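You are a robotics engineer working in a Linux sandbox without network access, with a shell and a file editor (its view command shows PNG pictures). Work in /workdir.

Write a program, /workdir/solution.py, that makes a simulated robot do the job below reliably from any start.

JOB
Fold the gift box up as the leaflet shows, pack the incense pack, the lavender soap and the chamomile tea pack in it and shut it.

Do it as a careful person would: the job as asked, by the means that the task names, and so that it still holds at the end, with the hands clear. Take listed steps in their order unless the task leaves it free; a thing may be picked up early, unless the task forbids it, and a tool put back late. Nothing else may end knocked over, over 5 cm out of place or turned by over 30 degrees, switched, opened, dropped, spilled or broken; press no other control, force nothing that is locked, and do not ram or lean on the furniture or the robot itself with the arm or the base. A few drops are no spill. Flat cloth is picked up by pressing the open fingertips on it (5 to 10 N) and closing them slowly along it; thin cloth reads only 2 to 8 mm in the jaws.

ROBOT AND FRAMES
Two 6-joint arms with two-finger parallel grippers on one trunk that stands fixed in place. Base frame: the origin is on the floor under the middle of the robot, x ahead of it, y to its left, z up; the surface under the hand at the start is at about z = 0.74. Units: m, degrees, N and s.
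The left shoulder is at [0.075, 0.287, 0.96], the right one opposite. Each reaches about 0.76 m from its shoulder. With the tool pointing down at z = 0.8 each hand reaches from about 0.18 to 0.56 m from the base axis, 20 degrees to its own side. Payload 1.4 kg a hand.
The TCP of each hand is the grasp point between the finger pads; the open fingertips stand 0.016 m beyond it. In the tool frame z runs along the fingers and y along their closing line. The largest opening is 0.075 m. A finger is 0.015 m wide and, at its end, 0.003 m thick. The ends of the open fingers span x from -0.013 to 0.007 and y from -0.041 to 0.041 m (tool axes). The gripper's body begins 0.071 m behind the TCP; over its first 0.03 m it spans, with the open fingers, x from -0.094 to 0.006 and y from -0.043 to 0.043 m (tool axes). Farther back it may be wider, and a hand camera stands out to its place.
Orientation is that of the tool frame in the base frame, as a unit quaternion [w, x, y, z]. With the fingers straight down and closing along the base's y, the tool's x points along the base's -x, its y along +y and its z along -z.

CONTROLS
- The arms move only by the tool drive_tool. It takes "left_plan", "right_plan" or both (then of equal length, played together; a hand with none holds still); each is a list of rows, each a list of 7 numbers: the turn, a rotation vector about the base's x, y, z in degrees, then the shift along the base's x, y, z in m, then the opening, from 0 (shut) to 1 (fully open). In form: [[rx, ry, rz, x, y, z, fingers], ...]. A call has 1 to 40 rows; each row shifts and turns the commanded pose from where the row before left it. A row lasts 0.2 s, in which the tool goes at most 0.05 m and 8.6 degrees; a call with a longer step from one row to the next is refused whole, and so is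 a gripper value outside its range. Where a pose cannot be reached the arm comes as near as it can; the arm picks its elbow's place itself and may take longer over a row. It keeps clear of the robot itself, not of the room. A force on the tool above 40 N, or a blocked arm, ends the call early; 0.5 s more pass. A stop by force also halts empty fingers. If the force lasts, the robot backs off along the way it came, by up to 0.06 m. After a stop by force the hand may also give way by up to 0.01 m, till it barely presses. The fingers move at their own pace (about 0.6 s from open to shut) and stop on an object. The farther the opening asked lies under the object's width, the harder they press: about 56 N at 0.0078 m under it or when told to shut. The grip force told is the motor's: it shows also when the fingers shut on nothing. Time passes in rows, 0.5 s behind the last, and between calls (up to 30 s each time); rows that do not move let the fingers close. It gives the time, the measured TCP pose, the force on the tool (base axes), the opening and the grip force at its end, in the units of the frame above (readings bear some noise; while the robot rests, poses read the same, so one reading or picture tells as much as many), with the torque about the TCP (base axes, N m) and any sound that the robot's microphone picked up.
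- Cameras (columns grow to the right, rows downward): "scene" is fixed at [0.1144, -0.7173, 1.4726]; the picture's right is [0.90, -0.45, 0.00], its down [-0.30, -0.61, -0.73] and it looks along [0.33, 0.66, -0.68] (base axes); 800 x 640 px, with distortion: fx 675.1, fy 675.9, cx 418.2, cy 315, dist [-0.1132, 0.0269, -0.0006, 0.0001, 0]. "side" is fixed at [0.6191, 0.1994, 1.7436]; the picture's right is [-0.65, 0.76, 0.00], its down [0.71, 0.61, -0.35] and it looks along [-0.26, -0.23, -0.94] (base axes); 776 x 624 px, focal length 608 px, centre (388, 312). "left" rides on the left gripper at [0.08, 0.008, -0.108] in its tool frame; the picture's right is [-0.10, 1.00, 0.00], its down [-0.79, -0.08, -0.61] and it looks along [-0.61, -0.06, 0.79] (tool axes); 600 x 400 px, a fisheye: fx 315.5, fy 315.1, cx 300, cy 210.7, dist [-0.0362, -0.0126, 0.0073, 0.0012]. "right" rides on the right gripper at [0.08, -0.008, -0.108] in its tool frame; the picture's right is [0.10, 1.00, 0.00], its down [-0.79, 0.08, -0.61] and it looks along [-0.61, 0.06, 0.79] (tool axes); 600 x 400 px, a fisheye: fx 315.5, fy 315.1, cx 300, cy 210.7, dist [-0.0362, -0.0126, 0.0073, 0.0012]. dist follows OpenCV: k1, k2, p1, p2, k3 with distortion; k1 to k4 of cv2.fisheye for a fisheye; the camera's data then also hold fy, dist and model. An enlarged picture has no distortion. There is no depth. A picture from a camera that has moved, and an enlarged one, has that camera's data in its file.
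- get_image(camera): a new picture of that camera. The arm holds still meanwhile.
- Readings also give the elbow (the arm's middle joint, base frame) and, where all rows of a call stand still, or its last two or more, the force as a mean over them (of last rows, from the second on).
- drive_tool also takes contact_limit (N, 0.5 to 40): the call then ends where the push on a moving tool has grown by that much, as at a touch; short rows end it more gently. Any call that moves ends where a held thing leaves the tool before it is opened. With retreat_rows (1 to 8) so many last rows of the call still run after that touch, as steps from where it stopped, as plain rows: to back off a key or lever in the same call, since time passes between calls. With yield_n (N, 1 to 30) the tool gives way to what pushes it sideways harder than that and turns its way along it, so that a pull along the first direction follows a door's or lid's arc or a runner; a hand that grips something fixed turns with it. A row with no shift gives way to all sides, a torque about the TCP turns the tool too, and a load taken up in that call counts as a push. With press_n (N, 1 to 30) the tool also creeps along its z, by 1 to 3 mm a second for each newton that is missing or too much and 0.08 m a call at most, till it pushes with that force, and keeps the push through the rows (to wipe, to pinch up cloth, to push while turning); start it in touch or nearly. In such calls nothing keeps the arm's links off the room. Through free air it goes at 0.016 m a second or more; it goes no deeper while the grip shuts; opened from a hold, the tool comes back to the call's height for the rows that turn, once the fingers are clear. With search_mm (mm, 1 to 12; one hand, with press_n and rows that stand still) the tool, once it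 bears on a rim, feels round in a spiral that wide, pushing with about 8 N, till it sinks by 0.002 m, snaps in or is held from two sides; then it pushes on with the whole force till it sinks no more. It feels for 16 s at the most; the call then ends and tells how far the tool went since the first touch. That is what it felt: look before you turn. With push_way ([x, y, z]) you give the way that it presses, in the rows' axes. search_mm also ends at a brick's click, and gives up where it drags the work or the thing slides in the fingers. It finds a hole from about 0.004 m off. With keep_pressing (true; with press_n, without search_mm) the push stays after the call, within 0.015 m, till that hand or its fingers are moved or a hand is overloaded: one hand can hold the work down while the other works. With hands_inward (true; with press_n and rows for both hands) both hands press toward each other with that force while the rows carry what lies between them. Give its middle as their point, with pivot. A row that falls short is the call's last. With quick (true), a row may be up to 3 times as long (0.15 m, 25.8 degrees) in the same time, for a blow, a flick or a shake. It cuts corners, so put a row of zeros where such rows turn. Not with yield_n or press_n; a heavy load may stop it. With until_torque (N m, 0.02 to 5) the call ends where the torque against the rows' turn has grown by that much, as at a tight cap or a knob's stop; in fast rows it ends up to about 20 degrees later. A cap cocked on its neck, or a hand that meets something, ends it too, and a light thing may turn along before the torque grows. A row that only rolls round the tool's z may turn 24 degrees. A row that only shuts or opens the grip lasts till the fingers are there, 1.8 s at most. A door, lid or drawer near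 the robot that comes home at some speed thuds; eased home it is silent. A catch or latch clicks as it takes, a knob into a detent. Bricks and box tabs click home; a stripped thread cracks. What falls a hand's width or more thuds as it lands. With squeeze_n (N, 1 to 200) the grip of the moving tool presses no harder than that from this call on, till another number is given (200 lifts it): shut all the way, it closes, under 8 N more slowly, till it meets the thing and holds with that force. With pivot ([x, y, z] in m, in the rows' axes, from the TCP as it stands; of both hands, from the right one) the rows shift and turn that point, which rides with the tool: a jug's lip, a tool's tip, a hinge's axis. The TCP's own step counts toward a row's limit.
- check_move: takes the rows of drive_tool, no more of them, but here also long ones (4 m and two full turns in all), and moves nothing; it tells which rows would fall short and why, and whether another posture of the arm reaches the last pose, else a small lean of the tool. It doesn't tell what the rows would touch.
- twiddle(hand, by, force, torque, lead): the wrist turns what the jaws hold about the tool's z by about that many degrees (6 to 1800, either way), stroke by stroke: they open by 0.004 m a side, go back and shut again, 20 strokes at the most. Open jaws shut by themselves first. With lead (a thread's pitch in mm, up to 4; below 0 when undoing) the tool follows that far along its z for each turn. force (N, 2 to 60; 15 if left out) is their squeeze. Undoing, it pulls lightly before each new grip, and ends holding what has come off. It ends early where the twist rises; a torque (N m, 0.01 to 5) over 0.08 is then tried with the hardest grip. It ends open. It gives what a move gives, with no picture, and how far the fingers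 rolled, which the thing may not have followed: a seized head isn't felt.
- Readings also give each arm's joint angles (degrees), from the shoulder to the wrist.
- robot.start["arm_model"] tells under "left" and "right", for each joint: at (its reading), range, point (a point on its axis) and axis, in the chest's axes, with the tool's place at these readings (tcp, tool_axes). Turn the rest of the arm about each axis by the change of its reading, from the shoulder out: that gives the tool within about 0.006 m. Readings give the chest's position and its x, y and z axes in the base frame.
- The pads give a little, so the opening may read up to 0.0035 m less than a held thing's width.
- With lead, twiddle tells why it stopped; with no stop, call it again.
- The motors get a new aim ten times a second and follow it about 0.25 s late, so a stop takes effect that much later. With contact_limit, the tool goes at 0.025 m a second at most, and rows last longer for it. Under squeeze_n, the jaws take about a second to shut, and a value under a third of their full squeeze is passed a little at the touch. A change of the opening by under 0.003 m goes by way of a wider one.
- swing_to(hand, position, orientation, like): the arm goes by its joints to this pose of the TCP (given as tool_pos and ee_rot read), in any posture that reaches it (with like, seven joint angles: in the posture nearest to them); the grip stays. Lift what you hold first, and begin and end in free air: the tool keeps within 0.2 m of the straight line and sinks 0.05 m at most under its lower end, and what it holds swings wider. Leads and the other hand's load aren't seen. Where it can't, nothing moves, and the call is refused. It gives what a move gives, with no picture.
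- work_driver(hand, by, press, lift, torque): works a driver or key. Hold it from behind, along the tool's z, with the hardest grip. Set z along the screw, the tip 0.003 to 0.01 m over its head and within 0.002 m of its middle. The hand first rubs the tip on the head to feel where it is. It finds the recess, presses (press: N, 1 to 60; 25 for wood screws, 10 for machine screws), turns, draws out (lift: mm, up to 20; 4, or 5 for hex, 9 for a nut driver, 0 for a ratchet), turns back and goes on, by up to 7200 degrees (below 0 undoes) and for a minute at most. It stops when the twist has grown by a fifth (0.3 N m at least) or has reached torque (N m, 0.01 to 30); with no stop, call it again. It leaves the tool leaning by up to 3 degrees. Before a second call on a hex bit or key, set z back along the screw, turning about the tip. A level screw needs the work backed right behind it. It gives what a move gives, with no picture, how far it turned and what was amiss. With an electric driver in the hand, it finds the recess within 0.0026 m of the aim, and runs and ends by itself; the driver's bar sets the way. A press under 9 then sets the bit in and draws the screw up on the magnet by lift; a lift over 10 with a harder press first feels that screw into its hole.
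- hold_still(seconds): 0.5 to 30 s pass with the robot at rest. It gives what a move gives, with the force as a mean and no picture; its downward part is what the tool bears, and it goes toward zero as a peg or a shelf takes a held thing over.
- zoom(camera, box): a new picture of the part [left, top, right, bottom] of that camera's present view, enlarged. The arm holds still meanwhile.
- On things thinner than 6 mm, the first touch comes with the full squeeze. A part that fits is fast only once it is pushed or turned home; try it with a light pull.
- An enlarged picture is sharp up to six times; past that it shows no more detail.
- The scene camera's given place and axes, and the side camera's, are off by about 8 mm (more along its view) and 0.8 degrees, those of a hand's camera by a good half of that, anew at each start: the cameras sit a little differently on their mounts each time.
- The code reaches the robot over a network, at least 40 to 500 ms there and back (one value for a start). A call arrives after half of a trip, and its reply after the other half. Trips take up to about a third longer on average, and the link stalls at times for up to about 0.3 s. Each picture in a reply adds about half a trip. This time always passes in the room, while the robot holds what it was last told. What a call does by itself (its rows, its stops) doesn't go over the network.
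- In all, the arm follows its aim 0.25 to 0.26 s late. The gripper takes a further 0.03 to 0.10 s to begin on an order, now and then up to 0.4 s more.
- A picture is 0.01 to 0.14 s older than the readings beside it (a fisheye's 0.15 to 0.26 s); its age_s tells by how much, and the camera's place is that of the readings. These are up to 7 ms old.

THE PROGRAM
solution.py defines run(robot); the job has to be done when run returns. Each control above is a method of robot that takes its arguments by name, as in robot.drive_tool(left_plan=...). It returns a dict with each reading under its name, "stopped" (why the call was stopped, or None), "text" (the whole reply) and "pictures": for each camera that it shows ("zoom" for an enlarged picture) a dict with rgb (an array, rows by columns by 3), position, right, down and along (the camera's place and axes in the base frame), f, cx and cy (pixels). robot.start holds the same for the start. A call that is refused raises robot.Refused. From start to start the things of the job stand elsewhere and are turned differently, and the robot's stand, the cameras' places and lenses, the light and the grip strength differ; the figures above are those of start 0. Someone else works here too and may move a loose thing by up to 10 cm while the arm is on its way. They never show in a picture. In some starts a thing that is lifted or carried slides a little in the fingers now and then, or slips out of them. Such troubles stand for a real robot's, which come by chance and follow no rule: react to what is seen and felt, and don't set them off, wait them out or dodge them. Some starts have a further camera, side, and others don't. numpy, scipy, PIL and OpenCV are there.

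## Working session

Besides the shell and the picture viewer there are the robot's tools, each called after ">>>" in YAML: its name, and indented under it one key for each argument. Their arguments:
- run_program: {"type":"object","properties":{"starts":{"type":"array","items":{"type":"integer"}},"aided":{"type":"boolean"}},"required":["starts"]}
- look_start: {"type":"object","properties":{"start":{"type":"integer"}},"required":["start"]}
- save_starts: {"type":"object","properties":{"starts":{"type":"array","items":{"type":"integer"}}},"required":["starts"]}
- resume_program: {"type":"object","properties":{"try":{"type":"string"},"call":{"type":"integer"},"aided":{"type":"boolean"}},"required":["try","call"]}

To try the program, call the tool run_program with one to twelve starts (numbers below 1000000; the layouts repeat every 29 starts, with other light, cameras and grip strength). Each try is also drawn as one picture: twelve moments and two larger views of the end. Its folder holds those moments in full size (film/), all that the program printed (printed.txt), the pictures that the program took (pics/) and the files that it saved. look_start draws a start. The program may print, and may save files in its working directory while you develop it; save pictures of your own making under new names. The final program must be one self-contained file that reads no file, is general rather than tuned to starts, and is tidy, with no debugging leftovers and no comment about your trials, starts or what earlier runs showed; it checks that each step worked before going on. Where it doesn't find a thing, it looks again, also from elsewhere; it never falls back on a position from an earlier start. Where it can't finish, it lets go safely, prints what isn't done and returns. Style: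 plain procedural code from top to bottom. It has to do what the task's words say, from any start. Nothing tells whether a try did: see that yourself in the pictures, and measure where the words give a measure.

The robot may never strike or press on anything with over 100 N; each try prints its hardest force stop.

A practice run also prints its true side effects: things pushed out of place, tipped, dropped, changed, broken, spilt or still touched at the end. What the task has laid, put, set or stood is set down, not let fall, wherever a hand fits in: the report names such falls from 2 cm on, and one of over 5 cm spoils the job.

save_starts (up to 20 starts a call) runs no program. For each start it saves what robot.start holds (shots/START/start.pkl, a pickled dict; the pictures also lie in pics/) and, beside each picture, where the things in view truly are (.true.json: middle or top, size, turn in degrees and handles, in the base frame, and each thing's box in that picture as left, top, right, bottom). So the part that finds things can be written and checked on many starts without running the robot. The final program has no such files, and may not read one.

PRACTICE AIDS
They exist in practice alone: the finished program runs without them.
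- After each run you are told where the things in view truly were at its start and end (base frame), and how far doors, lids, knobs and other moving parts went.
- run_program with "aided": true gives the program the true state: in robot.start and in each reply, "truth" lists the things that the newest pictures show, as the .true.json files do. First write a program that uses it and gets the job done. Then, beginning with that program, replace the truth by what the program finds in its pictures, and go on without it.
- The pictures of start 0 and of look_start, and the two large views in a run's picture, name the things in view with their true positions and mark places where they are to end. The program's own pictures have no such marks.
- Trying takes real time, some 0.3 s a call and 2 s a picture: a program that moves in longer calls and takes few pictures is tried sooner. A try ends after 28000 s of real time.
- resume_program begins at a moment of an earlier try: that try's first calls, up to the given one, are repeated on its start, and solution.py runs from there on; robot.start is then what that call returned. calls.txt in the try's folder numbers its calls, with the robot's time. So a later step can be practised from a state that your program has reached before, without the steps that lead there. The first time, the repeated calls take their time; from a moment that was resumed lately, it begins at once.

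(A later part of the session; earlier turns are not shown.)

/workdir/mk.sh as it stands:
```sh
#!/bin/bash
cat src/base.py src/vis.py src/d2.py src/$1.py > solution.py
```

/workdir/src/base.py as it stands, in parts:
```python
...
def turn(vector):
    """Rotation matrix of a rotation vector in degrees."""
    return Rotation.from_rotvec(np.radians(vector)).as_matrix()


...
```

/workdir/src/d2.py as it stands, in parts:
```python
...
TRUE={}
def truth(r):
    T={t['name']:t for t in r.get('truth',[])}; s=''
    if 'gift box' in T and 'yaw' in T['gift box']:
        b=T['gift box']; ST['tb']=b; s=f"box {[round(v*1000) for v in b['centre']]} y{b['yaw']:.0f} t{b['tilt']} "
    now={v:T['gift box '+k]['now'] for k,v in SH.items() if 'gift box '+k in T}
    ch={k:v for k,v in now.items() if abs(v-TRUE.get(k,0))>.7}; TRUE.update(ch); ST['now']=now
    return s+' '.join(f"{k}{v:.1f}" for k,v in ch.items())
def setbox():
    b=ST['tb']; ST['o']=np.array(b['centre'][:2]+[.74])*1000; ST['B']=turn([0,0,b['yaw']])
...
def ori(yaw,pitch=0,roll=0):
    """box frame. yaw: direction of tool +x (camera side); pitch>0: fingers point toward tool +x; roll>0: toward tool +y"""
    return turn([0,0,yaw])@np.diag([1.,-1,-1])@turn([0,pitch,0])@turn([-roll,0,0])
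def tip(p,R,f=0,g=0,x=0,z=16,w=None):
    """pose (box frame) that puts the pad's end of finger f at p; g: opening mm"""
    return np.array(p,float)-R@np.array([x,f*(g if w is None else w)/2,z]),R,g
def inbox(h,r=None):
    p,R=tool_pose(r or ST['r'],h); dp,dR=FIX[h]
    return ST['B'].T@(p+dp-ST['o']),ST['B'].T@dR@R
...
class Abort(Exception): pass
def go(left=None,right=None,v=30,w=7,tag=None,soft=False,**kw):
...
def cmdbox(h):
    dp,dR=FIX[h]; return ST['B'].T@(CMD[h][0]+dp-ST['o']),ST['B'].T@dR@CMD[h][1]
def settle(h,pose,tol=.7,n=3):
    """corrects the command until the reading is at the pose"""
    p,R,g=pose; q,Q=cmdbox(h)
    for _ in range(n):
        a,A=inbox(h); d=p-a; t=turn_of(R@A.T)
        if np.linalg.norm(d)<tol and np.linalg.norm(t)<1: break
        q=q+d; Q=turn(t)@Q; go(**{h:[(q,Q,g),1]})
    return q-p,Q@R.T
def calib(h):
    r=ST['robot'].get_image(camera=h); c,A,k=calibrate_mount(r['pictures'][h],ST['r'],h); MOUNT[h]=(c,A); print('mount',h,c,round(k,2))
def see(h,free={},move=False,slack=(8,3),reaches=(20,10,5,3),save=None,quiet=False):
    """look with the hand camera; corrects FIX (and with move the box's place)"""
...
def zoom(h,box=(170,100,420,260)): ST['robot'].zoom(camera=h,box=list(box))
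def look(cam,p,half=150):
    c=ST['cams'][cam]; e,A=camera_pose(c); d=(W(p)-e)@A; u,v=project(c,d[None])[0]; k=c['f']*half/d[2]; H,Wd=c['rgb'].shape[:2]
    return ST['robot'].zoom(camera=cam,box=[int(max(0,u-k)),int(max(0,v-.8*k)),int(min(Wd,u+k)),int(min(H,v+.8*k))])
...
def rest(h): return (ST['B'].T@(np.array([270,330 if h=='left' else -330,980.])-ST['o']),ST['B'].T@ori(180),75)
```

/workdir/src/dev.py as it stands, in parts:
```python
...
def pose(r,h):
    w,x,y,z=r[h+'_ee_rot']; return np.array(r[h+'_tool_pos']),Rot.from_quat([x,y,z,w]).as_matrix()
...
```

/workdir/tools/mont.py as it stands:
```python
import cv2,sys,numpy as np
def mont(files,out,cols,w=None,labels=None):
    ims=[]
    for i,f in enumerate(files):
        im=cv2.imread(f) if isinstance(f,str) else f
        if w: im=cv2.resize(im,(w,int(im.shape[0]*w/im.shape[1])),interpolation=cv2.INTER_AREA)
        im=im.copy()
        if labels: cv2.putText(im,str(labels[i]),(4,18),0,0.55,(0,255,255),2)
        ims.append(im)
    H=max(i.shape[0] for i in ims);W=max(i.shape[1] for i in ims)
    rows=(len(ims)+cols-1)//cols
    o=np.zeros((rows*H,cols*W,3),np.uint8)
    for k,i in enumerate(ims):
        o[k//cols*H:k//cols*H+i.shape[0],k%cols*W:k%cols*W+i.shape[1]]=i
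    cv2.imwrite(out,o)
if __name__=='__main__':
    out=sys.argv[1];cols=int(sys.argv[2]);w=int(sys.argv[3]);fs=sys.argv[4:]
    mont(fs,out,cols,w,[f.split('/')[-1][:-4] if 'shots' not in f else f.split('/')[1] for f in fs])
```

```bash
cd /workdir && python3 tools/mont.py v/a.jpg 4 480 $(ls runs/031*/pics/*zoom.png)
```

```text
(no output)
```

View /workdir/v/a.jpg

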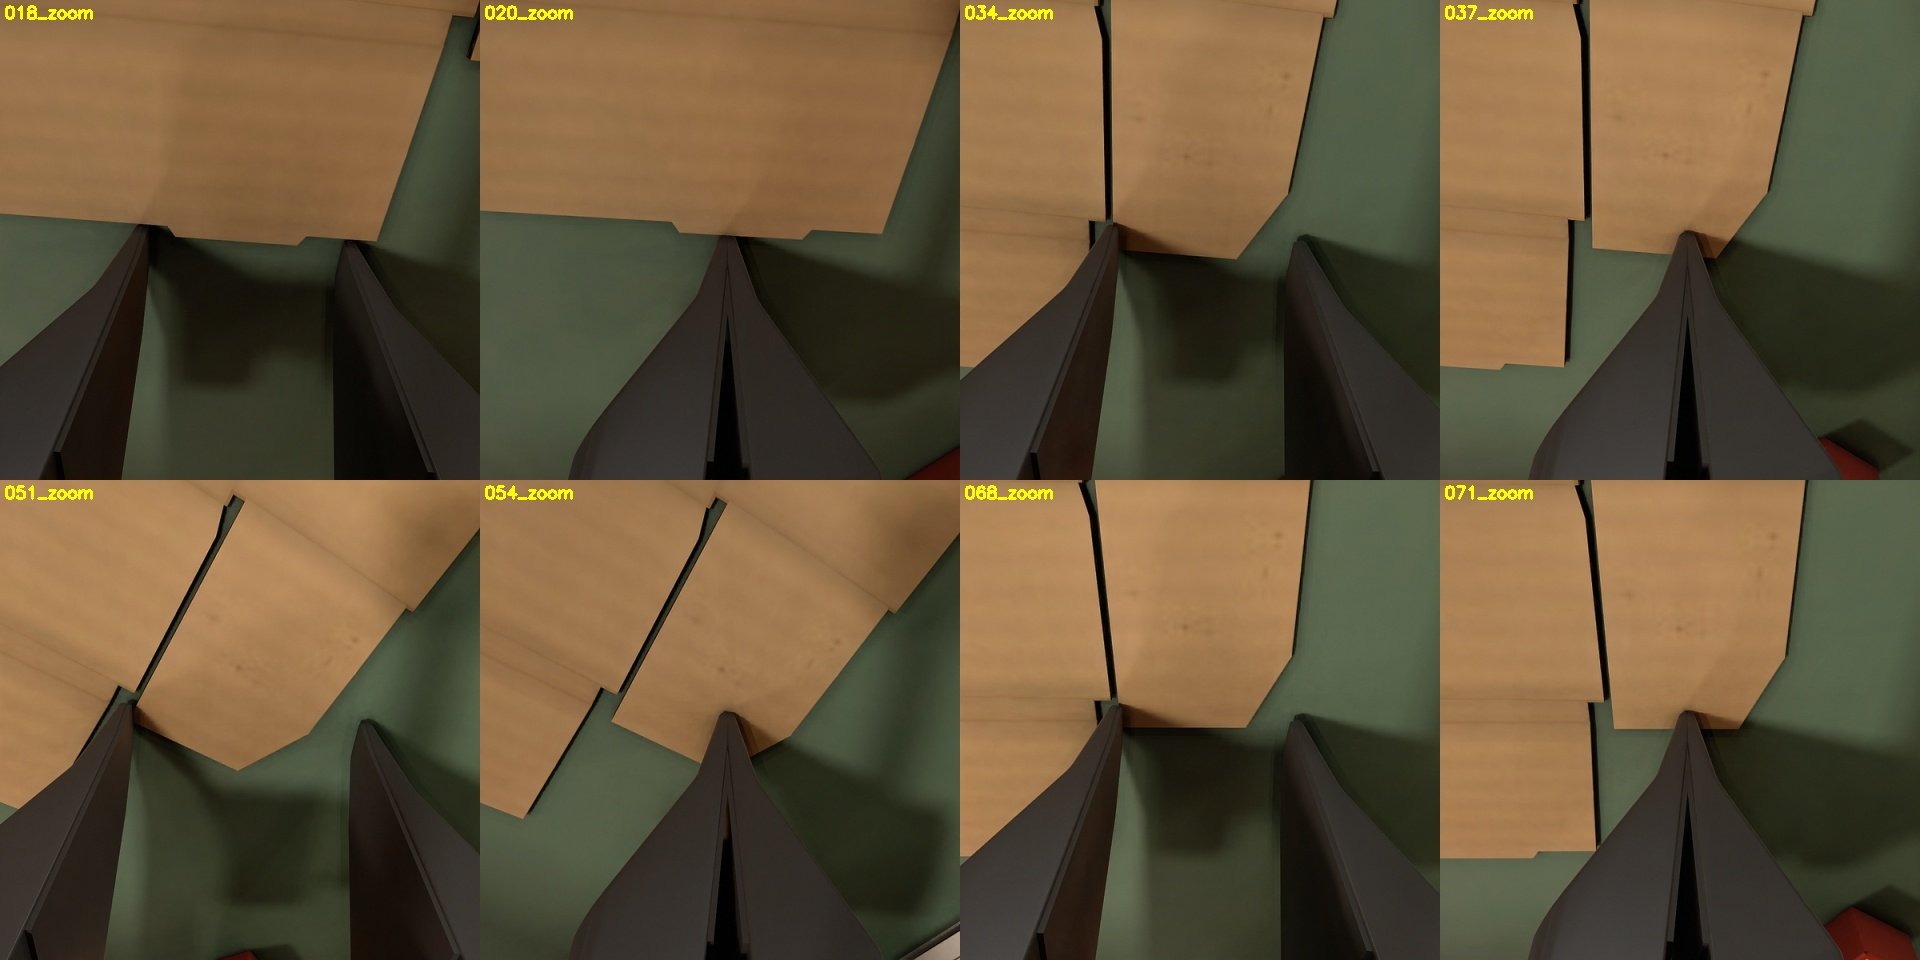

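```bash
cd /workdir && cat > src/g2.py <<'EOF'
DRY=False
def pinch(h,name,p,R,f,g):
    print('--',name); setbox()
    P=tip([*p,20],R,f,g); go(**{h:[tip([*p,60],R,f,g),P,2]}); see(h,quiet=True)
    for dx,dy in((0,0),(-1,-1),(1,-1),(-2,-2)):
        x,y=p[0]+dx,p[1]+dy
        P=tip([x,y,6],R,f,g); settle(h,P); see(h,slack=(3,1.5),reaches=(8,4,3),quiet=True); d,D=settle(h,P); R1=D@R
        go(**{h:[tip(d+[x,y,-6],R1,f,g),2]},v=4,tag='down')
        q,Q=inbox(h)
        if (q+16*Q[:,2])[2]<1.8: break
        go(**{h:[tip(d+[x,y,7],R1,f,g),1]},v=6)
    zoom(h)
    r=go(**{h:[0.,3]},tag='pinch'); zoom(h)
    w=r[h+'_grip_width']*1000; q,Q=cmdbox(h)
    if w>20:
        go(**{h:[(q+[0,0,50],Q,0),2]},v=10,tag='lift'); go(**{h:[(q+[0,0,3],Q,0),2]},v=10,tag='back')
    go(**{h:[w+6.,1,(q+[0,0,50],Q,w+6)]},tag='off')
def main():
    h='right'
    go(left=rest('left'),right=[tip([0,-20,110],ori(200),g=75),2]); calib('right'); see('right')
    pinch(h,'ear0',(92.4,-138.8),ori(90),-1,45)
    pinch(h,'ear25',(93,-140),ori(115),-1,58)
    pinch(h,'ear-5',(92.2,-138.8),ori(85),-1,43)
    pinch(h,'ear35',(92.4,-140),ori(125),-1,66)
EOF
./mk.sh g2; python3 tools/dry.py 5
```

```text
dry ok 6 t0 
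```

>>> run_program:
  starts: [5]
  aided: true

```text
start 5: the program ran to its end; ended at 108 s after 79 calls; force stops 0; side effects: none; picture: runs/032_start5/film.png
truly, at the start (base frame, m): gift box middle [0.361, -0.039, 0.741], turned 6.0 degrees; incense pack middle [0.547, -0.284, 0.75], turned -116.0 degrees; gift box inside top [0.361, -0.037, 0.743], turned 6.0 degrees; lavender soap middle [0.608, 0.24, 0.75], turned -173.0 degrees; chamomile tea pack middle [0.499, 0.307, 0.75], turned -33.0 degrees; gift box wall top middle [0.374, -0.172, 0.741], turned to -0.0 degrees (shut 90.0, open 0.0); gift box front wall middle [0.371, -0.144, 0.741], turned to -0.0 degrees (shut 90.0, open 0.0); gift box inner wall middle [0.377, -0.198, 0.741], turned to 0.0 degrees (shut 90.0, open 0.0); gift box left front ear middle [0.257, -0.157, 0.741], turned to -0.0 degrees (shut 90.0, open 0.0); gift box right front ear middle [0.487, -0.135, 0.741], turned to -0.0 degrees (shut 90.0, open 0.0); gift box left side middle [0.246, -0.051, 0.741], turned to 0.0 degrees (shut 90.0, open 0.0); gift box right side middle [0.476, -0.028, 0.741], turned to 0.0 degrees (shut 90.0, open 0.0); gift box back wall middle [0.35, 0.066, 0.741], turned to -0.0 degrees (shut 90.0, open 0.0); gift box left back ear middle [0.236, 0.054, 0.741], turned to 0.0 degrees (shut 90.0, open 0.0); gift box right back ear middle [0.465, 0.077, 0.741], turned to 0.0 degrees (shut 90.0, open 0.0); gift box lid flap middle [0.331, 0.262, 0.741], turned to 0.0 degrees (shut 90.0, open 0.0)
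truly, at the end (base frame, m): gift box middle [0.341, -0.11, 0.741], turned 37.0 degrees; incense pack middle [0.547, -0.284, 0.75], turned -116.0 degrees; gift box inside top [0.34, -0.109, 0.743], turned 37.0 degrees; lavender soap middle [0.608, 0.24, 0.75], turned -173.0 degrees; chamomile tea pack middle [0.499, 0.307, 0.75], turned -33.0 degrees; gift box right front ear middle [0.498, -0.125, 0.742], turned to -0.0 degrees (shut 90.0, open 0.0); gift box wall top middle [0.422, -0.216, 0.742], turned to -0.1 degrees (shut 90.0, open 0.0); gift box front wall middle [0.406, -0.194, 0.742], turned to 0.0 degrees (shut 90.0, open 0.0); gift box inner wall middle [0.438, -0.237, 0.742], turned to 0.3 degrees (shut 90.0, open 0.0); gift box right side middle [0.433, -0.04, 0.742], turned to 0.1 degrees (shut 90.0, open 0.0); leaflet middle [0.711, -0.078, 0.873], turned -90.0 degrees; gift box right back ear middle [0.37, 0.044, 0.742], turned to 0.1 degrees (shut 90.0, open 0.0); gift box left front ear middle [0.315, -0.265, 0.742], turned to 0.4 degrees (shut 90.0, open 0.0); gift box back wall middle [0.277, -0.026, 0.742], turned to 0.0 degrees (shut 90.0, open 0.0); gift box left side middle [0.249, -0.18, 0.742], turned to 0.0 degrees (shut 90.0, open 0.0); gift box right lid wing middle [0.298, 0.121, 0.742], turned to 0.1 degrees (shut 90.0, open 0.0)
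truly, parts that move: gift box wall top turns from 90 (shut) to 0 (open) degrees: -0 at the start, -0.1 to -0 on the way, -0.1 at the end; gift box front wall turns from 90 (shut) to 0 (open) degrees: -0 at the start, -0.2 to 0.4 on the way, 0 at the end; gift box inner wall turns from 90 (shut) to 0 (open) degrees: 0 at the start, 0 to 0.3 on the way, 0.3 at the end; gift box left front ear turns from 90 (shut) to 0 (open) degrees: -0 at the start, -0 to 0.4 on the way, 0.4 at the end; gift box right front ear turns from 90 (shut) to 0 (open) degrees: -0 at the start, -6.3 to 2.2 on the way, -0 at the end; gift box left side turns from 90 (shut) to 0 (open) degrees: 0 at the start, 0 to 0 on the way, 0 at the end; gift box right side turns from 90 (shut) to 0 (open) degrees: 0 at the start, -2.7 to 2.4 on the way, 0.1 at the end; gift box back wall turns from 90 (shut) to 0 (open) degrees: -0 at the start, -0.2 to 1.5 on the way, 0 at the end
mount right [  77.3   -5.5 -105.1] 0.53
 see r 184/185 rms0.24 d[ 1.3 -1.  -0.8] t[2.6 1.1 3.5] sd[0.9 0.7 0.4 0.1 0.2 0.1] 
-- ear0
down    r e[2 0 7] a0 F[ 0 -1 3] T[ -9 -10 -3] w44.8 g0 tip[ 116 -139  0] | box [361, -39, 741] y6 t0 
pinch   r e[2 1 6] a0 F[0 1 3] T[-10 -1 -7] w31.6 g57 tip[ 117 -139  0] | box [349, -55, 742] y14 t0 
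lift    r e[-0 0 -6] a0 F[ 0 1 -1] T[ 3 -5 0] w31.6 g57 tip[ 114 -139  38] | box [346, -56, 771] y14 t6 side+-0.9 ear+-6.1
back    r e[2 1 3] a0 F[0 0 3] T[ -6 -13 -5] w31.6 g57 tip[ 116 -139  0] | box [348, -56, 742] y14 t0 side+0.0 ear+-0.2
off     r e[-1 1 -2] a0 F[-2 -0 -2] T[ 4 -4 3] w37.9 g0 tip[ 114 -139  42] | box [346, -55, 741] y14 t0 
-- ear25
down    r e[ 3 -0 5] a0 F[2 1 2] T[ 1 6 -1] w57.5 g0 tip[ 122 -127  3] | box [346, -55, 742] y14 t0 
down    r e[ 2 -1 3] a0 F[-2 -0 1] T[6 0 6] w57.5 g0 tip[ 121 -129  -0] | box [346, -55, 742] y14 t0 
pinch   r e[18 -7 6] a4 F[ 1 -1 1] T[ 4  0 -15] w33.0 g56 tip[ 138 -135  3] | box [339, -109, 742] y37 t0 side+2.4 ear+1.9 back1.4
lift    r e[16 -7 -2] a4 F[ 1 -1 -1] T[ -4 -9 -19] w33.0 g56 tip[ 136 -135  46] | box [338, -110, 773] y37 t6 side+0.6 ear+-4.3
back    r e[18 -6 5] a4 F[ 2 -1 0] T[ -1  5 -16] w32.9 g55 tip[ 139 -134  5] | box [340, -110, 743] y37 t1 side+2.1 ear+2.2
off     r e[ 1 -3 -3] a1 F[ 7 0 -1] T[ 0 -4 -6] w39.4 g0 tip[ 120 -131  44] | box [340, -110, 742] y37 t0 side+1.2 ear+1.2 back-0.2
-- ear-5
down    r e[ 2 -1 3] a1 F[-1 0 0] T[1 2 3] w43.4 g0 tip[ 115 -142  0] | box [340, -110, 742] y37 t0 ear+0.1
pinch   r e[ 1 -1 3] a0 F[-3 1 1] T[-9 5 -4] w32.1 g57 tip[ 115 -141  0] | box [342, -109, 742] y37 t0 
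lift    r e[-0 -1 -6] a0 F[-0 0 -2] T[-5 -6 0] w32.1 g57 tip[ 114 -141  42] | box [342, -110, 769] y38 t7 side+-2.7 ear+-6.3
back    r e[ 2 -2 2] a1 F[-0 -0 0] T[-2 2 -5] w32.1 g57 tip[ 116 -142  3] | box [343, -109, 742] y38 t0 side+1.0 ear+-0.1
off     r e[-2 1 -5] a1 F[-3 1 -3] T[-5 -4 0] w38.4 g0 tip[ 112 -139  43] | box [342, -110, 741] y37 t0 
-- ear35
down    r e[ 0 -3 5] a0 F[ 1 -2 1] T[-3 7 -3] w66.3 g0 tip[ 122 -122  2] | box [342, -110, 742] y37 t0 
down    r e[ 1 -1 8] a0 F[ 2 -1 4] T[-11  9 -2] w66.3 g0 tip[ 118 -123  2] | box [342, -110, 742] y37 t0 
pinch   r e[ 2 -3 7] a1 F[-2 -0 3] T[-5 0 1] w0.0 g44 tip[ 120 -125  1] | box [341, -110, 742] y37 t0 side+-0.0
off     r e[-2 -0 -6] a1 F[-8 4 0] T[-1 -7 0] w6.1 g0 tip[ 116 -122  38] | box [341, -110, 741] y37 t0
```

```bash
cd /workdir
cat > src/g3.py <<'EOF'
DRY=False
def earpinch(h,s=1):
    R=ori(90-5*s); f=-s; g=43; p=(92.4*s,-138.8)
    P=tip([*p,20],R,f,g); go(**{h:[tip([*p,60],R,f,g),P,2]}); see(h,quiet=True)
    for dx,dy in((0,0),(-1,-1),(1,-1),(-2,-2)):
        x,y=p[0]+dx*s,p[1]+dy
        P=tip([x,y,6],R,f,g); settle(h,P); see(h,slack=(3,1.5),reaches=(8,4,3),quiet=True); d,D=settle(h,P); R1=D@R
        go(**{h:[tip(d+[x,y,-6],R1,f,g),2]},v=4,tag='down')
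        q,Q=inbox(h)
        if (q+16*Q[:,2])[2]<1.8: break
        go(**{h:[tip(d+[x,y,7],R1,f,g),1]},v=6)
    r=go(**{h:[0.,3]},tag='pinch'); w=r[h+'_grip_width']*1000 if not DRY else 32
    if not 25<w<40: raise Abort()
    return w
def about(pose,point,rv,shift=(0,0,0),g=None):
    T=turn(rv); point=np.array(point,float); return point+T@(pose[0]-point)+shift,T@pose[1],pose[2] if g is None else g
def main():
    h='right'; s=1
    go(left=rest('left'),right=[tip([0,-20,110],ori(200),g=75),2]); calib('right'); see('right')
    w=earpinch(h); P=(*cmdbox(h),0)
    for a in (10,20,30,40,50,60,68):
        Q=about(P,[93,0,-4],[0,-s*a,0],[0,0,-4]); go(**{h:[Q,2]},tag=f'roll{a}')
    look('scene',[60,-60,30]); zoom(h)
    Q=(Q[0]+[0,0,10],Q[1],w+8)
    go(**{h:[w+8.,2]},tag='open')
    go(**{h:[(Q[0]-30*Q[1][:,2]-[0,20,0],Q[1],Q[2]),tip([94,-150,120],ori(90),g=66),2]},tag='off')
    r=ST['robot'].hold_still(seconds=30); print(truth(r),ST['now']['side+'])
    ANG.update(TRUE); setbox(); see(h,free={'side+':10,'ear+':10},slack=(10,3))
EOF
./mk.sh g3; python3 tools/dry.py 5
```

```text
call 12 after roll60    joints (-6, 'right', 1, [16.0, 61.0, 146.0, -94.0, 99.0, 99.0]) table -5 ('hand1', 'right', 1)
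call 14 after roll68    joints (-5, 'right', 0, [16.0, 58.0, 147.0, -93.0, 99.0, 99.0]) table -5 ('f-2', 'right', 0)
call 15 after open      joints (-12, 'right', 1, [12.0, 57.0, 155.0, -100.0, 95.0, 97.0]) table -3 ('f-2', 'right', 0)
dry ok   0.0
```

>>> run_program:
  starts: [5]
  aided: true

```text
start 5: the program ran to its end; ended at 31 s after 21 calls; force stops 0; side effects: gift box inner is still touched; picture: runs/033_start5/film.png
truly, at the start (base frame, m): gift box middle [0.361, -0.039, 0.741], turned 6.0 degrees; incense pack middle [0.547, -0.284, 0.75], turned -116.0 degrees; gift box inside top [0.361, -0.037, 0.743], turned 6.0 degrees; lavender soap middle [0.608, 0.24, 0.75], turned -173.0 degrees; chamomile tea pack middle [0.499, 0.307, 0.75], turned -33.0 degrees; gift box wall top middle [0.374, -0.172, 0.741], turned to -0.0 degrees (shut 90.0, open 0.0); gift box front wall middle [0.371, -0.144, 0.741], turned to -0.0 degrees (shut 90.0, open 0.0); gift box inner wall middle [0.377, -0.198, 0.741], turned to 0.0 degrees (shut 90.0, open 0.0); gift box left front ear middle [0.257, -0.157, 0.741], turned to -0.0 degrees (shut 90.0, open 0.0); gift box right front ear middle [0.487, -0.135, 0.741], turned to -0.0 degrees (shut 90.0, open 0.0); gift box left side middle [0.246, -0.051, 0.741], turned to 0.0 degrees (shut 90.0, open 0.0); gift box right side middle [0.476, -0.028, 0.741], turned to 0.0 degrees (shut 90.0, open 0.0); gift box back wall middle [0.35, 0.066, 0.741], turned to -0.0 degrees (shut 90.0, open 0.0); gift box left back ear middle [0.236, 0.054, 0.741], turned to 0.0 degrees (shut 90.0, open 0.0); gift box right back ear middle [0.465, 0.077, 0.741], turned to 0.0 degrees (shut 90.0, open 0.0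); gift box lid flap middle [0.331, 0.262, 0.741], turned to 0.0 degrees (shut 90.0, open 0.0)
truly, at the end (base frame, m): gift box middle [0.361, -0.044, 0.742], turned 8.0 degrees; incense pack middle [0.547, -0.284, 0.75], turned -116.0 degrees; gift box inside top [0.361, -0.042, 0.743], turned 8.0 degrees; lavender soap middle [0.608, 0.24, 0.75], turned -173.0 degrees; chamomile tea pack middle [0.499, 0.307, 0.75], turned -33.0 degrees; gift box right front ear middle [0.486, -0.135, 0.756], turned to 1.3 degrees (shut 90.0, open 0.0); gift box wall top middle [0.38, -0.175, 0.741], turned to 0.1 degrees (shut 90.0, open 0.0); gift box inner wall middle [0.384, -0.202, 0.741], turned to 0.1 degrees (shut 90.0, open 0.0); gift box front wall middle [0.376, -0.148, 0.742], turned to -0.2 degrees (shut 90.0, open 0.0); gift box right side middle [0.472, -0.028, 0.755], turned to 34.6 degrees (shut 90.0, open 0.0); gift box left front ear middle [0.262, -0.166, 0.742], turned to 0.0 degrees (shut 90.0, open 0.0); gift box left side middle [0.247, -0.06, 0.742], turned to 0.1 degrees (shut 90.0, open 0.0); gift box right back ear middle [0.457, 0.076, 0.755], turned to 0.0 degrees (shut 90.0, open 0.0); gift box lid flap middle [0.32, 0.256, 0.742], turned to 0.0 degrees (shut 90.0, open 0.0); leaflet middle [0.711, -0.078, 0.873], turned -90.0 degrees; gift box back wall middle [0.347, 0.061, 0.742], turned to 0.0 degrees (shut 90.0, open 0.0)
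truly, parts that move: gift box wall top turns from 90 (shut) to 0 (open) degrees: -0 at the start, -0 to 0.2 on the way, 0.1 at the end; gift box front wall turns from 90 (shut) to 0 (open) degrees: -0 at the start, -1 to -0 on the way, -0.2 at the end; gift box inner wall turns from 90 (shut) to 0 (open) degrees: 0 at the start, 0 to 0.7 on the way, 0.1 at the end; gift box left front ear turns from 90 (shut) to 0 (open) degrees: -0 at the start, -0 to -0 on the way, 0 at the end; gift box right front ear turns from 90 (shut) to 0 (open) degrees: -0 at the start, -1 to 1.3 on the way, 1.3 at the end; gift box left side turns from 90 (shut) to 0 (open) degrees: 0 at the start, 0 to 0.1 on the way, 0.1 at the end; gift box right side turns from 90 (shut) to 0 (open) degrees: 0 at the start, 0 to 68.4 on the way, 34.6 at the end; gift box back wall turns from 90 (shut) to 0 (open) degrees: -0 at the start, -0 to 0.6 on the way, 0 at the end
mount right [  77.3   -5.5 -105.1] 0.53
 see r 184/185 rms0.26 d[ 1.4 -1.1 -0.8] t[2.6 1.1 3.6] sd[0.9 0.7 0.4 0.1 0.2 0.1] 
down    r e[1 0 8] a0 F[-1 -1 3] T[-8 -2 -3] w42.7 g0 tip[ 115 -141  0] | box [361, -39, 741] y6 t0 
pinch   r e[2 0 8] a1 F[-0 -0 2] T[-7 -4 -3] w32.3 g57 tip[ 116 -141  0] | box [364, -40, 742] y6 t0 
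roll10  r e[ 2 1 11] a1 F[ 0 -2 5] T[ 8 22 -11] w32.3 g57 tip[ 116 -140  3] | box [364, -40, 742] y6 t0 side+9.1
roll20  r e[ 3 2 11] a2 F[-0 -2 7] T[10 38 0] w32.3 g57 tip[ 117 -139  7] | box [364, -40, 742] y7 t0 side+19.4
roll30  r e[ 6 4 11] a2 F[-2 0 5] T[12 34 1] w32.1 g58 tip[ 119 -137  11] | box [365, -40, 742] y8 t0 side+30.6 ear+-0.8
roll40  r e[ 7 4 12] a3 F[ 1 -0 3] T[18 27 -5] w32.1 g57 tip[ 119 -136  15] | box [365, -40, 741] y8 t0 side+41.1
roll50  r e[ 8 5 12] a3 F[0 0 3] T[31 23 -5] w31.9 g58 tip[ 118 -136  18] | box [365, -40, 741] y9 t0 side+51.2
roll60  r e[ 8 4 13] a4 F[ 1 -0 2] T[ 41 16 -12] w31.9 g57 tip[ 114 -137  22] | box [365, -41, 742] y9 t0 side+61.4
roll68  r e[ 8 3 15] a4 F[-0 1 3] T[44 18 -8] w31.9 g57 tip[ 112 -138  25] | box [366, -42, 742] y9 t1 side+68.4 ear+0.3
open    r e[ 9 4 16] a3 F[-1 0 5] T[-12 72 -2] w39.4 g0 tip[ 113 -137  26] | box [365, -42, 742] y9 t0 side+34.6 ear+1.3 front-1.0
STOPPED None ['right(row 1: joint 4 at its end (1 is at the shoulder); short by 0.011 m and 0.0 degrees)']
off     r e[0 0 0] a0 F[ 2 1 -1] T[ 8 9 -1] w40.0 g0 tip[ 105 -142  27] | box [361, -44, 742] y8 t0 front-0.2
ABORT
```

```bash
cd /workdir
python3 - <<'EOF'
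s=open('/workdir/src/g3.py').read()
i=s.index('def main')
open('/workdir/src/steps.py','w').write(s[:i])
open('/workdir/mk.sh','w').write('#!/bin/bash\ncat src/base.py src/vis.py src/d2.py src/steps.py src/$1.py > solution.py\n')
EOF
cat > src/g4.py <<'EOF'
def pusher(a,y=-30,pitch=5,r=36):
    R=ori(180,pitch); c,s=np.cos(np.radians(a)),np.sin(np.radians(a))
    if a<90: p=[91.6+48.2*c+1.4,y,max(4,1.4+48.2*s-12)]
    else: p=[91.6+r*c+1.4*s,y,1.4+r*s-1.4*c]
    return tip(p,R,x=6.5)
def main():
    h='right'; s=1
    go(left=rest('left'),right=[tip([0,-20,110],ori(200),g=75),2]); calib('right'); see('right')
    w=earpinch(h); P=(*cmdbox(h),0)
    Q=about(P,[93,0,-4],[0,-s*55,0],[0,0,-4]); go(**{h:[about(P,[93,0,-4],[0,-s*a,0],[0,0,-4]) for a in (14,28,42,55)]+[2]},tag='roll')
    go(**{h:[about(Q,[93,0,-4],[0,s*22,0],[0,0,8]),1]},tag='unroll')
    go(**{h:[w+8.,2]},tag='open'); q,Q=cmdbox(h)
    go(**{h:[(q+[0,-20,8],Q,w+8),tip([120,-170,70],ori(90),g=50),tip([120,-150,110],ori(180),g=50),2]},tag='off')
    r=ST['robot'].hold_still(seconds=30); print(truth(r),ST['now'].get('side+'))
    Rl=ori(160,-20,-35)
    go(left=[tip([-20,70,100],Rl),tip([-20,70,15],Rl),tip([-20,70,0],Rl),2],right=[tip([165,-30,70],ori(180)),2],tag='hold')
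    go(left=[8],press_n=20,push_way=[0,0,-1],keep_pressing=True,tag='press')
    for a,dwell in ((75,0),(95,0),(95,20),(120,0),(120,20),(145,0),(170,0),(180,0),(180,20)):
        ANG.update(TRUE); see(h,free={'side+':10},move=True,slack=(6,3),quiet=True); a0=TRUE.get('side+',30) if not DRY else min(a-30,90)
        p=pusher(a0); back=(p[0]+[14,0,0],p[1],0)
        go(right=[(back[0]+[0,0,35],p[1],0),back]+[pusher(b) for b in np.arange(a0,a,10)]+[pusher(a),2],v=10,tag=f'to{a}')
        if dwell: ST['robot'].hold_still(seconds=dwell)
        go(right=[pusher(b) for b in np.arange(a,a*.5,-12)]+[(pusher(a*.5)[0]+[18,0,30],p[1],0),2],v=12,tag=f'off{dwell}')
    r=ST['robot'].hold_still(seconds=30); print(truth(r),ST['now'].get('side+'))
EOF
./mk.sh g4; python3 tools/dry.py 5
```

```text
call 11 after box [361  joints (-57, 'right', 4, [26.0, 79.0, 14.0, 87.0, 90.0, 20.0])
call 12 after hold      joints (-57, 'right', 0, [26.0, 79.0, 14.0, 87.0, 90.0, 20.0])
call 13 after press     joints (-58, 'right', 0, [26.0, 80.0, 14.0, 88.0, 89.0, 20.0])
call 14 after to75      joints (-65, 'right', 6, [26.0, 82.0, 14.0, 89.0, 88.0, 20.0])
call 15 after off0      joints (-59, 'right', 0, [26.0, 81.0, 14.0, 90.0, 88.0, 20.0])
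call 16 after to95      joints (-60, 'right', 6, [26.0, 81.0, 14.0, 90.0, 88.0, 20.0])
call 17 after off0      joints (-56, 'right', 0, [26.0, 81.0, 14.0, 90.0, 88.0, 20.0])
call 19 after to95      joints (-60, 'right', 6, [26.0, 81.0, 14.0, 90.0, 88.0, 20.0])
call 20 after off20     joints (-54, 'right', 0, [27.0, 81.0, 14.0, 90.0, 88.0, 20.0])
call 21 after to120     joints (-53, 'right', 8, [27.0, 80.0, 14.0, 90.0, 88.0, 20.0])
call 22 after off0      joints (-47, 'right', 0, [27.0, 80.0, 14.0, 91.0, 88.0, 21.0])
call 24 after to120     joints (-53, 'right', 8, [27.0, 80.0, 14.0, 90.0, 88.0, 20.0])
call 25 after off20     joints (-47, 'right', 0, [27.0, 80.0, 14.0, 91.0, 88.0, 21.0])
call 26 after to145     joints (-45, 'right', 9, [27.0, 80.0, 14.0, 91.0, 88.0, 21.0])
call 27 after off0      joints (-37, 'right', 0, [27.0, 79.0, 14.0, 92.0, 88.0, 21.0])
call 28 after to170     joints (-36, 'right', 10, [27.0, 80.0, 14.0, 91.0, 88.0, 21.0])
call 29 after off0      joints (-30, 'right', 0, [28.0, 79.0, 14.0, 92.0, 88.0, 22.0])
call 30 after to180     joints (-32, 'right', 11, [27.0, 79.0, 14.0, 91.0, 88.0, 21.0])
call 31 after off0      joints (-30, 'right', 0, [28.0, 79.0, 14.0, 92.0, 88.0, 22.0])
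call 33 after to180     joints (-32, 'right', 11, [27.0, 79.0, 14.0, 91.0, 88.0, 21.0])
dry ok   0.0
```

```bash
cd /workdir && python3 - <<'EOF'
s=open('/workdir/src/g4.py').read()
s=s.replace("def pusher(a,y=-30,pitch=5,r=36):\n    R=ori(180,pitch);","def pusher(a,y=-66,r=36):\n    R=ori(100,10,-5 if a<100 else 0);").replace("return tip(p,R,x=6.5)","return tip(np.array(p)+[4,0,0],R)").replace("tip([120,-150,110],ori(180),g=50)","tip([120,-150,70],ori(100),g=50)").replace("tip([165,-30,70],ori(180))","tip([155,-75,60],ori(100,10))").replace("-20,70,","-40,70,").replace("[0,0,35]","[0,0,25]")
open('/workdir/src/g4.py','w').write(s)
EOF
./mk.sh g4; python3 tools/dry.py 5
```

```text
dry ok   0.0
```

>>> run_program:
  starts: [5]
  aided: true

```text
start 5: the program ran to its end; ended at 37 s after 25 calls; force stops 0; side effects: none; picture: runs/034_start5/film.png
truly, at the start (base frame, m): gift box middle [0.361, -0.039, 0.741], turned 6.0 degrees; incense pack middle [0.547, -0.284, 0.75], turned -116.0 degrees; gift box inside top [0.361, -0.037, 0.743], turned 6.0 degrees; lavender soap middle [0.608, 0.24, 0.75], turned -173.0 degrees; chamomile tea pack middle [0.499, 0.307, 0.75], turned -33.0 degrees; gift box wall top middle [0.374, -0.172, 0.741], turned to -0.0 degrees (shut 90.0, open 0.0); gift box front wall middle [0.371, -0.144, 0.741], turned to -0.0 degrees (shut 90.0, open 0.0); gift box inner wall middle [0.377, -0.198, 0.741], turned to 0.0 degrees (shut 90.0, open 0.0); gift box left front ear middle [0.257, -0.157, 0.741], turned to -0.0 degrees (shut 90.0, open 0.0); gift box right front ear middle [0.487, -0.135, 0.741], turned to -0.0 degrees (shut 90.0, open 0.0); gift box left side middle [0.246, -0.051, 0.741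], turned to 0.0 degrees (shut 90.0, open 0.0); gift box right side middle [0.476, -0.028, 0.741], turned to 0.0 degrees (shut 90.0, open 0.0); gift box back wall middle [0.35, 0.066, 0.741], turned to -0.0 degrees (shut 90.0, open 0.0); gift box left back ear middle [0.236, 0.054, 0.741], turned to 0.0 degrees (shut 90.0, open 0.0); gift box right back ear middle [0.465, 0.077, 0.741], turned to 0.0 degrees (shut 90.0, open 0.0); gift box lid flap middle [0.331, 0.262, 0.741], turned to 0.0 degrees (shut 90.0, open 0.0)
truly, at the end (base frame, m): gift box middle [0.364, -0.045, 0.742], turned 12.0 degrees; incense pack middle [0.547, -0.284, 0.75], turned -116.0 degrees; gift box inside top [0.364, -0.044, 0.743], turned 12.0 degrees; lavender soap middle [0.608, 0.24, 0.75], turned -173.0 degrees; chamomile tea pack middle [0.499, 0.307, 0.75], turned -33.0 degrees; gift box right front ear middle [0.498, -0.126, 0.752], turned to -0.8 degrees (shut 90.0, open 0.0); gift box wall top middle [0.393, -0.175, 0.742], turned to 0.0 degrees (shut 90.0, open 0.0); gift box inner wall middle [0.399, -0.202, 0.741], turned to 0.2 degrees (shut 90.0, open 0.0); gift box front wall middle [0.387, -0.149, 0.742], turned to -0.3 degrees (shut 90.0, open 0.0); gift box right side middle [0.475, -0.021, 0.752], turned to 25.9 degrees (shut 90.0, open 0.0); gift box left front ear middle [0.274, -0.175, 0.742], turned to 0.0 degrees (shut 90.0, open 0.0); gift box left side middle [0.251, -0.07, 0.742], turned to 0.3 degrees (shut 90.0, open 0.0); gift box right back ear middle [0.452, 0.082, 0.752], turned to -0.0 degrees (shut 90.0, open 0.0); leaflet middle [0.711, -0.078, 0.873], turned -90.0 degrees; gift box lid flap middle [0.299, 0.25, 0.741], turned to 0.0 degrees (shut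 90.0, open 0.0); gift box back wall middle [0.341, 0.058, 0.741], turned to 0.1 degrees (shut 90.0, open 0.0)
truly, parts that move: gift box wall top turns from 90 (shut) to 0 (open) degrees: -0 at the start, -0 to -0 on the way, 0 at the end; gift box front wall turns from 90 (shut) to 0 (open) degrees: -0 at the start, -0.3 to -0 on the way, -0.3 at the end; gift box inner wall turns from 90 (shut) to 0 (open) degrees: 0 at the start, 0 to 0.2 on the way, 0.2 at the end; gift box left front ear turns from 90 (shut) to 0 (open) degrees: -0 at the start, -0 to -0 on the way, 0 at the end; gift box right front ear turns from 90 (shut) to 0 (open) degrees: -0 at the start, -1.5 to -0 on the way, -0.8 at the end; gift box left side turns from 90 (shut) to 0 (open) degrees: 0 at the start, 0 to 0.3 on the way, 0.3 at the end; gift box right side turns from 90 (shut) to 0 (open) degrees: 0 at the start, 0 to 56.2 on the way, 25.9 at the end; gift box back wall turns from 90 (shut) to 0 (open) degrees: -0 at the start, -0 to 0.1 on the way, 0.1 at the end
mount right [  77.    -5.7 -105.3] 0.53
 see r 186/186 rms0.24 d[ 1.3 -1.3 -1. ] t[2.6 1.1 3.6] sd[0.8 0.7 0.4 0.1 0.2 0.1] 
down    r e[1 0 5] a0 F[ 2 -0 3] T[-1 4 2] w42.6 g0 tip[ 118 -140  3] | box [361, -39, 741] y6 t0 
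down    r e[2 0 8] a1 F[-1 0 2] T[-3 5 1] w42.6 g0 tip[ 115 -141  1] | box [361, -39, 742] y6 t0 
pinch   r e[3 0 8] a1 F[-0 0 3] T[-7 6 0] w32.1 g57 tip[ 116 -141  0] | box [364, -40, 742] y6 t0 
roll    r e[ 8 4 13] a4 F[1 0 3] T[ 33 18 -12] w31.8 g57 tip[ 116 -137  19] | box [366, -40, 742] y8 t0 side+56.2 ear+-1.5
STOPPED stopped in row 5 (right hand): the held thing left the tool; the commanded pose is now the measured one []
unroll  r e[0 0 0] a0 F[0 0 0] T[-3 8 2] w0.2 g44 tip[ 111 -141  7] | box [364, -45, 742] y12 t0 side+25.9
ABORT
```

```bash
cd /workdir && python3 - <<'EOF'
s=open('/workdir/src/g4.py').read()
s=s.replace("    go(**{h:[about(Q,[93,0,-4],[0,s*22,0],[0,0,8]),1]},tag='unroll')\n","").replace("(14,28,42,55)","(14,28,42,57)")
s=s.replace("go(**{h:[(q+[0,-20,8],Q,w+8),","go(**{h:[(q+[0,-25,10],Q,w+8),tip([130,-170,30],ori(90,0,30),g=50),")
open('/workdir/src/g4.py','w').write(s)
EOF
./mk.sh g4; python3 tools/dry.py 5
```

```text
dry ok   0.0
```

>>> run_program:
  starts: [5]
  aided: true

```text
start 5: the program ran to its end; ended at 77 s after 28 calls; force stops 0; side effects: gift box is still touched; gift box back is still touched; picture: runs/035_start5/film.png
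truly, at the start (base frame, m): gift box middle [0.361, -0.039, 0.741], turned 6.0 degrees; incense pack middle [0.547, -0.284, 0.75], turned -116.0 degrees; gift box inside top [0.361, -0.037, 0.743], turned 6.0 degrees; lavender soap middle [0.608, 0.24, 0.75], turned -173.0 degrees; chamomile tea pack middle [0.499, 0.307, 0.75], turned -33.0 degrees; gift box wall top middle [0.374, -0.172, 0.741], turned to -0.0 degrees (shut 90.0, open 0.0); gift box front wall middle [0.371, -0.144, 0.741], turned to -0.0 degrees (shut 90.0, open 0.0); gift box inner wall middle [0.377, -0.198, 0.741], turned to 0.0 degrees (shut 90.0, open 0.0); gift box left front ear middle [0.257, -0.157, 0.741], turned to -0.0 degrees (shut 90.0, open 0.0); gift box right front ear middle [0.487, -0.135, 0.741], turned to -0.0 degrees (shut 90.0, open 0.0); gift box left side middle [0.246, -0.051, 0.741], turned to 0.0 degrees (shut 90.0, open 0.0); gift box right side middle [0.476, -0.028, 0.741], turned to 0.0 degrees (shut 90.0, open 0.0); gift box back wall middle [0.35, 0.066, 0.741], turned to -0.0 degrees (shut 90.0, open 0.0); gift box left back ear middle [0.236, 0.054, 0.741], turned to 0.0 degrees (shut 90.0, open 0.0); gift box right back ear middle [0.465, 0.077, 0.741], turned to 0.0 degrees (shut 90.0, open 0.0); gift box lid flap middle [0.331, 0.262, 0.741], turned to 0.0 degrees (shut 90.0, open 0.0)
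truly, at the end (base frame, m): gift box middle [0.378, -0.074, 0.741], turned 10.0 degrees; incense pack middle [0.547, -0.284, 0.75], turned -116.0 degrees; gift box inside top [0.378, -0.072, 0.743], turned 10.0 degrees; lavender soap middle [0.608, 0.24, 0.75], turned -173.0 degrees; chamomile tea pack middle [0.499, 0.307, 0.75], turned -33.0 degrees; gift box back wall middle [0.36, 0.03, 0.742], turned to 0.2 degrees (shut 90.0, open 0.0); gift box right side middle [0.49, -0.054, 0.752], turned to 26.8 degrees (shut 90.0, open 0.0); gift box left back ear middle [0.246, 0.009, 0.742], turned to 0.3 degrees (shut 90.0, open 0.0); gift box right front ear middle [0.508, -0.16, 0.753], turned to 1.1 degrees (shut 90.0, open 0.0); gift box left side middle [0.265, -0.095, 0.742], turned to 0.1 degrees (shut 90.0, open 0.0); gift box lid middle [0.342, 0.129, 0.742], turned to -0.2 degrees (shut 90.0, open 0.0); gift box left lid wing middle [0.237, 0.113, 0.742], turned to 0.1 degrees (shut 90.0, open 0.0); gift box right back ear middle [0.471, 0.049, 0.752], turned to -0.0 degrees (shut 90.0, open 0.0); leaflet middle [0.711, -0.078, 0.873], turned -90.0 degrees; gift box front wall middle [0.397, -0.178, 0.742], turned to -0.0 degrees (shut 90.0, open 0.0); gift box wall top middle [0.402, -0.205, 0.742], turned to -0.1 degrees (shut 90.0, open 0.0)
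truly, parts that move: gift box wall top turns from 90 (shut) to 0 (open) degrees: -0 at the start, -0.1 to -0 on the way, -0.1 at the end; gift box front wall turns from 90 (shut) to 0 (open) degrees: -0 at the start, -0.4 to 0.1 on the way, -0 at the end; gift box inner wall turns from 90 (shut) to 0 (open) degrees: 0 at the start, 0 to 0.3 on the way, 0.1 at the end; gift box left front ear turns from 90 (shut) to 0 (open) degrees: -0 at the start, -0 to -0 on the way, 0 at the end; gift box right front ear turns from 90 (shut) to 0 (open) degrees: -0 at the start, -0 to 1.2 on the way, 1.1 at the end; gift box left side turns from 90 (shut) to 0 (open) degrees: 0 at the start, 0 to 0.1 on the way, 0.1 at the end; gift box right side turns from 90 (shut) to 0 (open) degrees: 0 at the start, -0.3 to 58.1 on the way, 26.8 at the end; gift box back wall turns from 90 (shut) to 0 (open) degrees: -0 at the start, -0 to 0.2 on the way, 0.2 at the end
mount right [  77.    -5.7 -105.2] 0.54
 see r 186/186 rms0.26 d[ 1.1 -1.  -0.9] t[2.7 1.2 3.6] sd[0.9 0.7 0.4 0.1 0.2 0.1] 
down    r e[1 1 6] a0 F[1 0 4] T[-1 10 0] w43.1 g0 tip[ 116 -140  2] | box [361, -39, 741] y6 t0 
down    r e[0 1 4] a0 F[-1 1 1] T[-9 -4 -1] w42.9 g0 tip[ 115 -142  0] | box [361, -39, 741] y6 t0 
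pinch   r e[1 1 4] a0 F[-1 -0 1] T[-2 -3 -4] w32.6 g57 tip[ 116 -141  0] | box [364, -40, 742] y6 t0 
roll    r e[ 6 4 10] a4 F[ 1 -0 2] T[ 32 15 -14] w32.5 g57 tip[ 110 -138  21] | box [363, -41, 742] y8 t0 side+58.1
open    r e[ 8 4 13] a4 F[ 0 -0 1] T[ 7 11 2] w40.0 g0 tip[ 113 -138  25] | box [363, -42, 742] y8 t0 side+26.8 ear+1.2
off     r e[ 0 -1 -0] a0 F[-7 -1 0] T[ 1 -1 -3] w50.5 g0 tip[ 120 -151  70] | box [364, -49, 742] y7 t0 
box [364, -49, 742] y7 t0  26.8
hold    l e[ 2 -3 6] a1 F[-0 1 4] T[4 4 1] w0.0 g36 tip[-38 67  6] r e[-1 -0 2] a0 F[-2 -1 0] T[-0 -3 2] w0.1 g44 tip[154 -75 62] | box [365, -51, 741] y7 t0 
press   l e[ 8 -23  2] a8 F[-3 6 16] T[-1 4 1] w0.0 g37 tip[-32 46  4] | box [375, -69, 741] y10 t0 
STOPPED None ['right(row 3: joint 4 at its end (1 is at the shoulder); short by 0.004 m and 1.0 degrees)']
to75    r e[0 0 0] a0 F[-3 -1 2] T[ 3 -1 -3] w0.1 g44 tip[153 -68 41] | box [378, -74, 741] y10 t0 
ABORT
```

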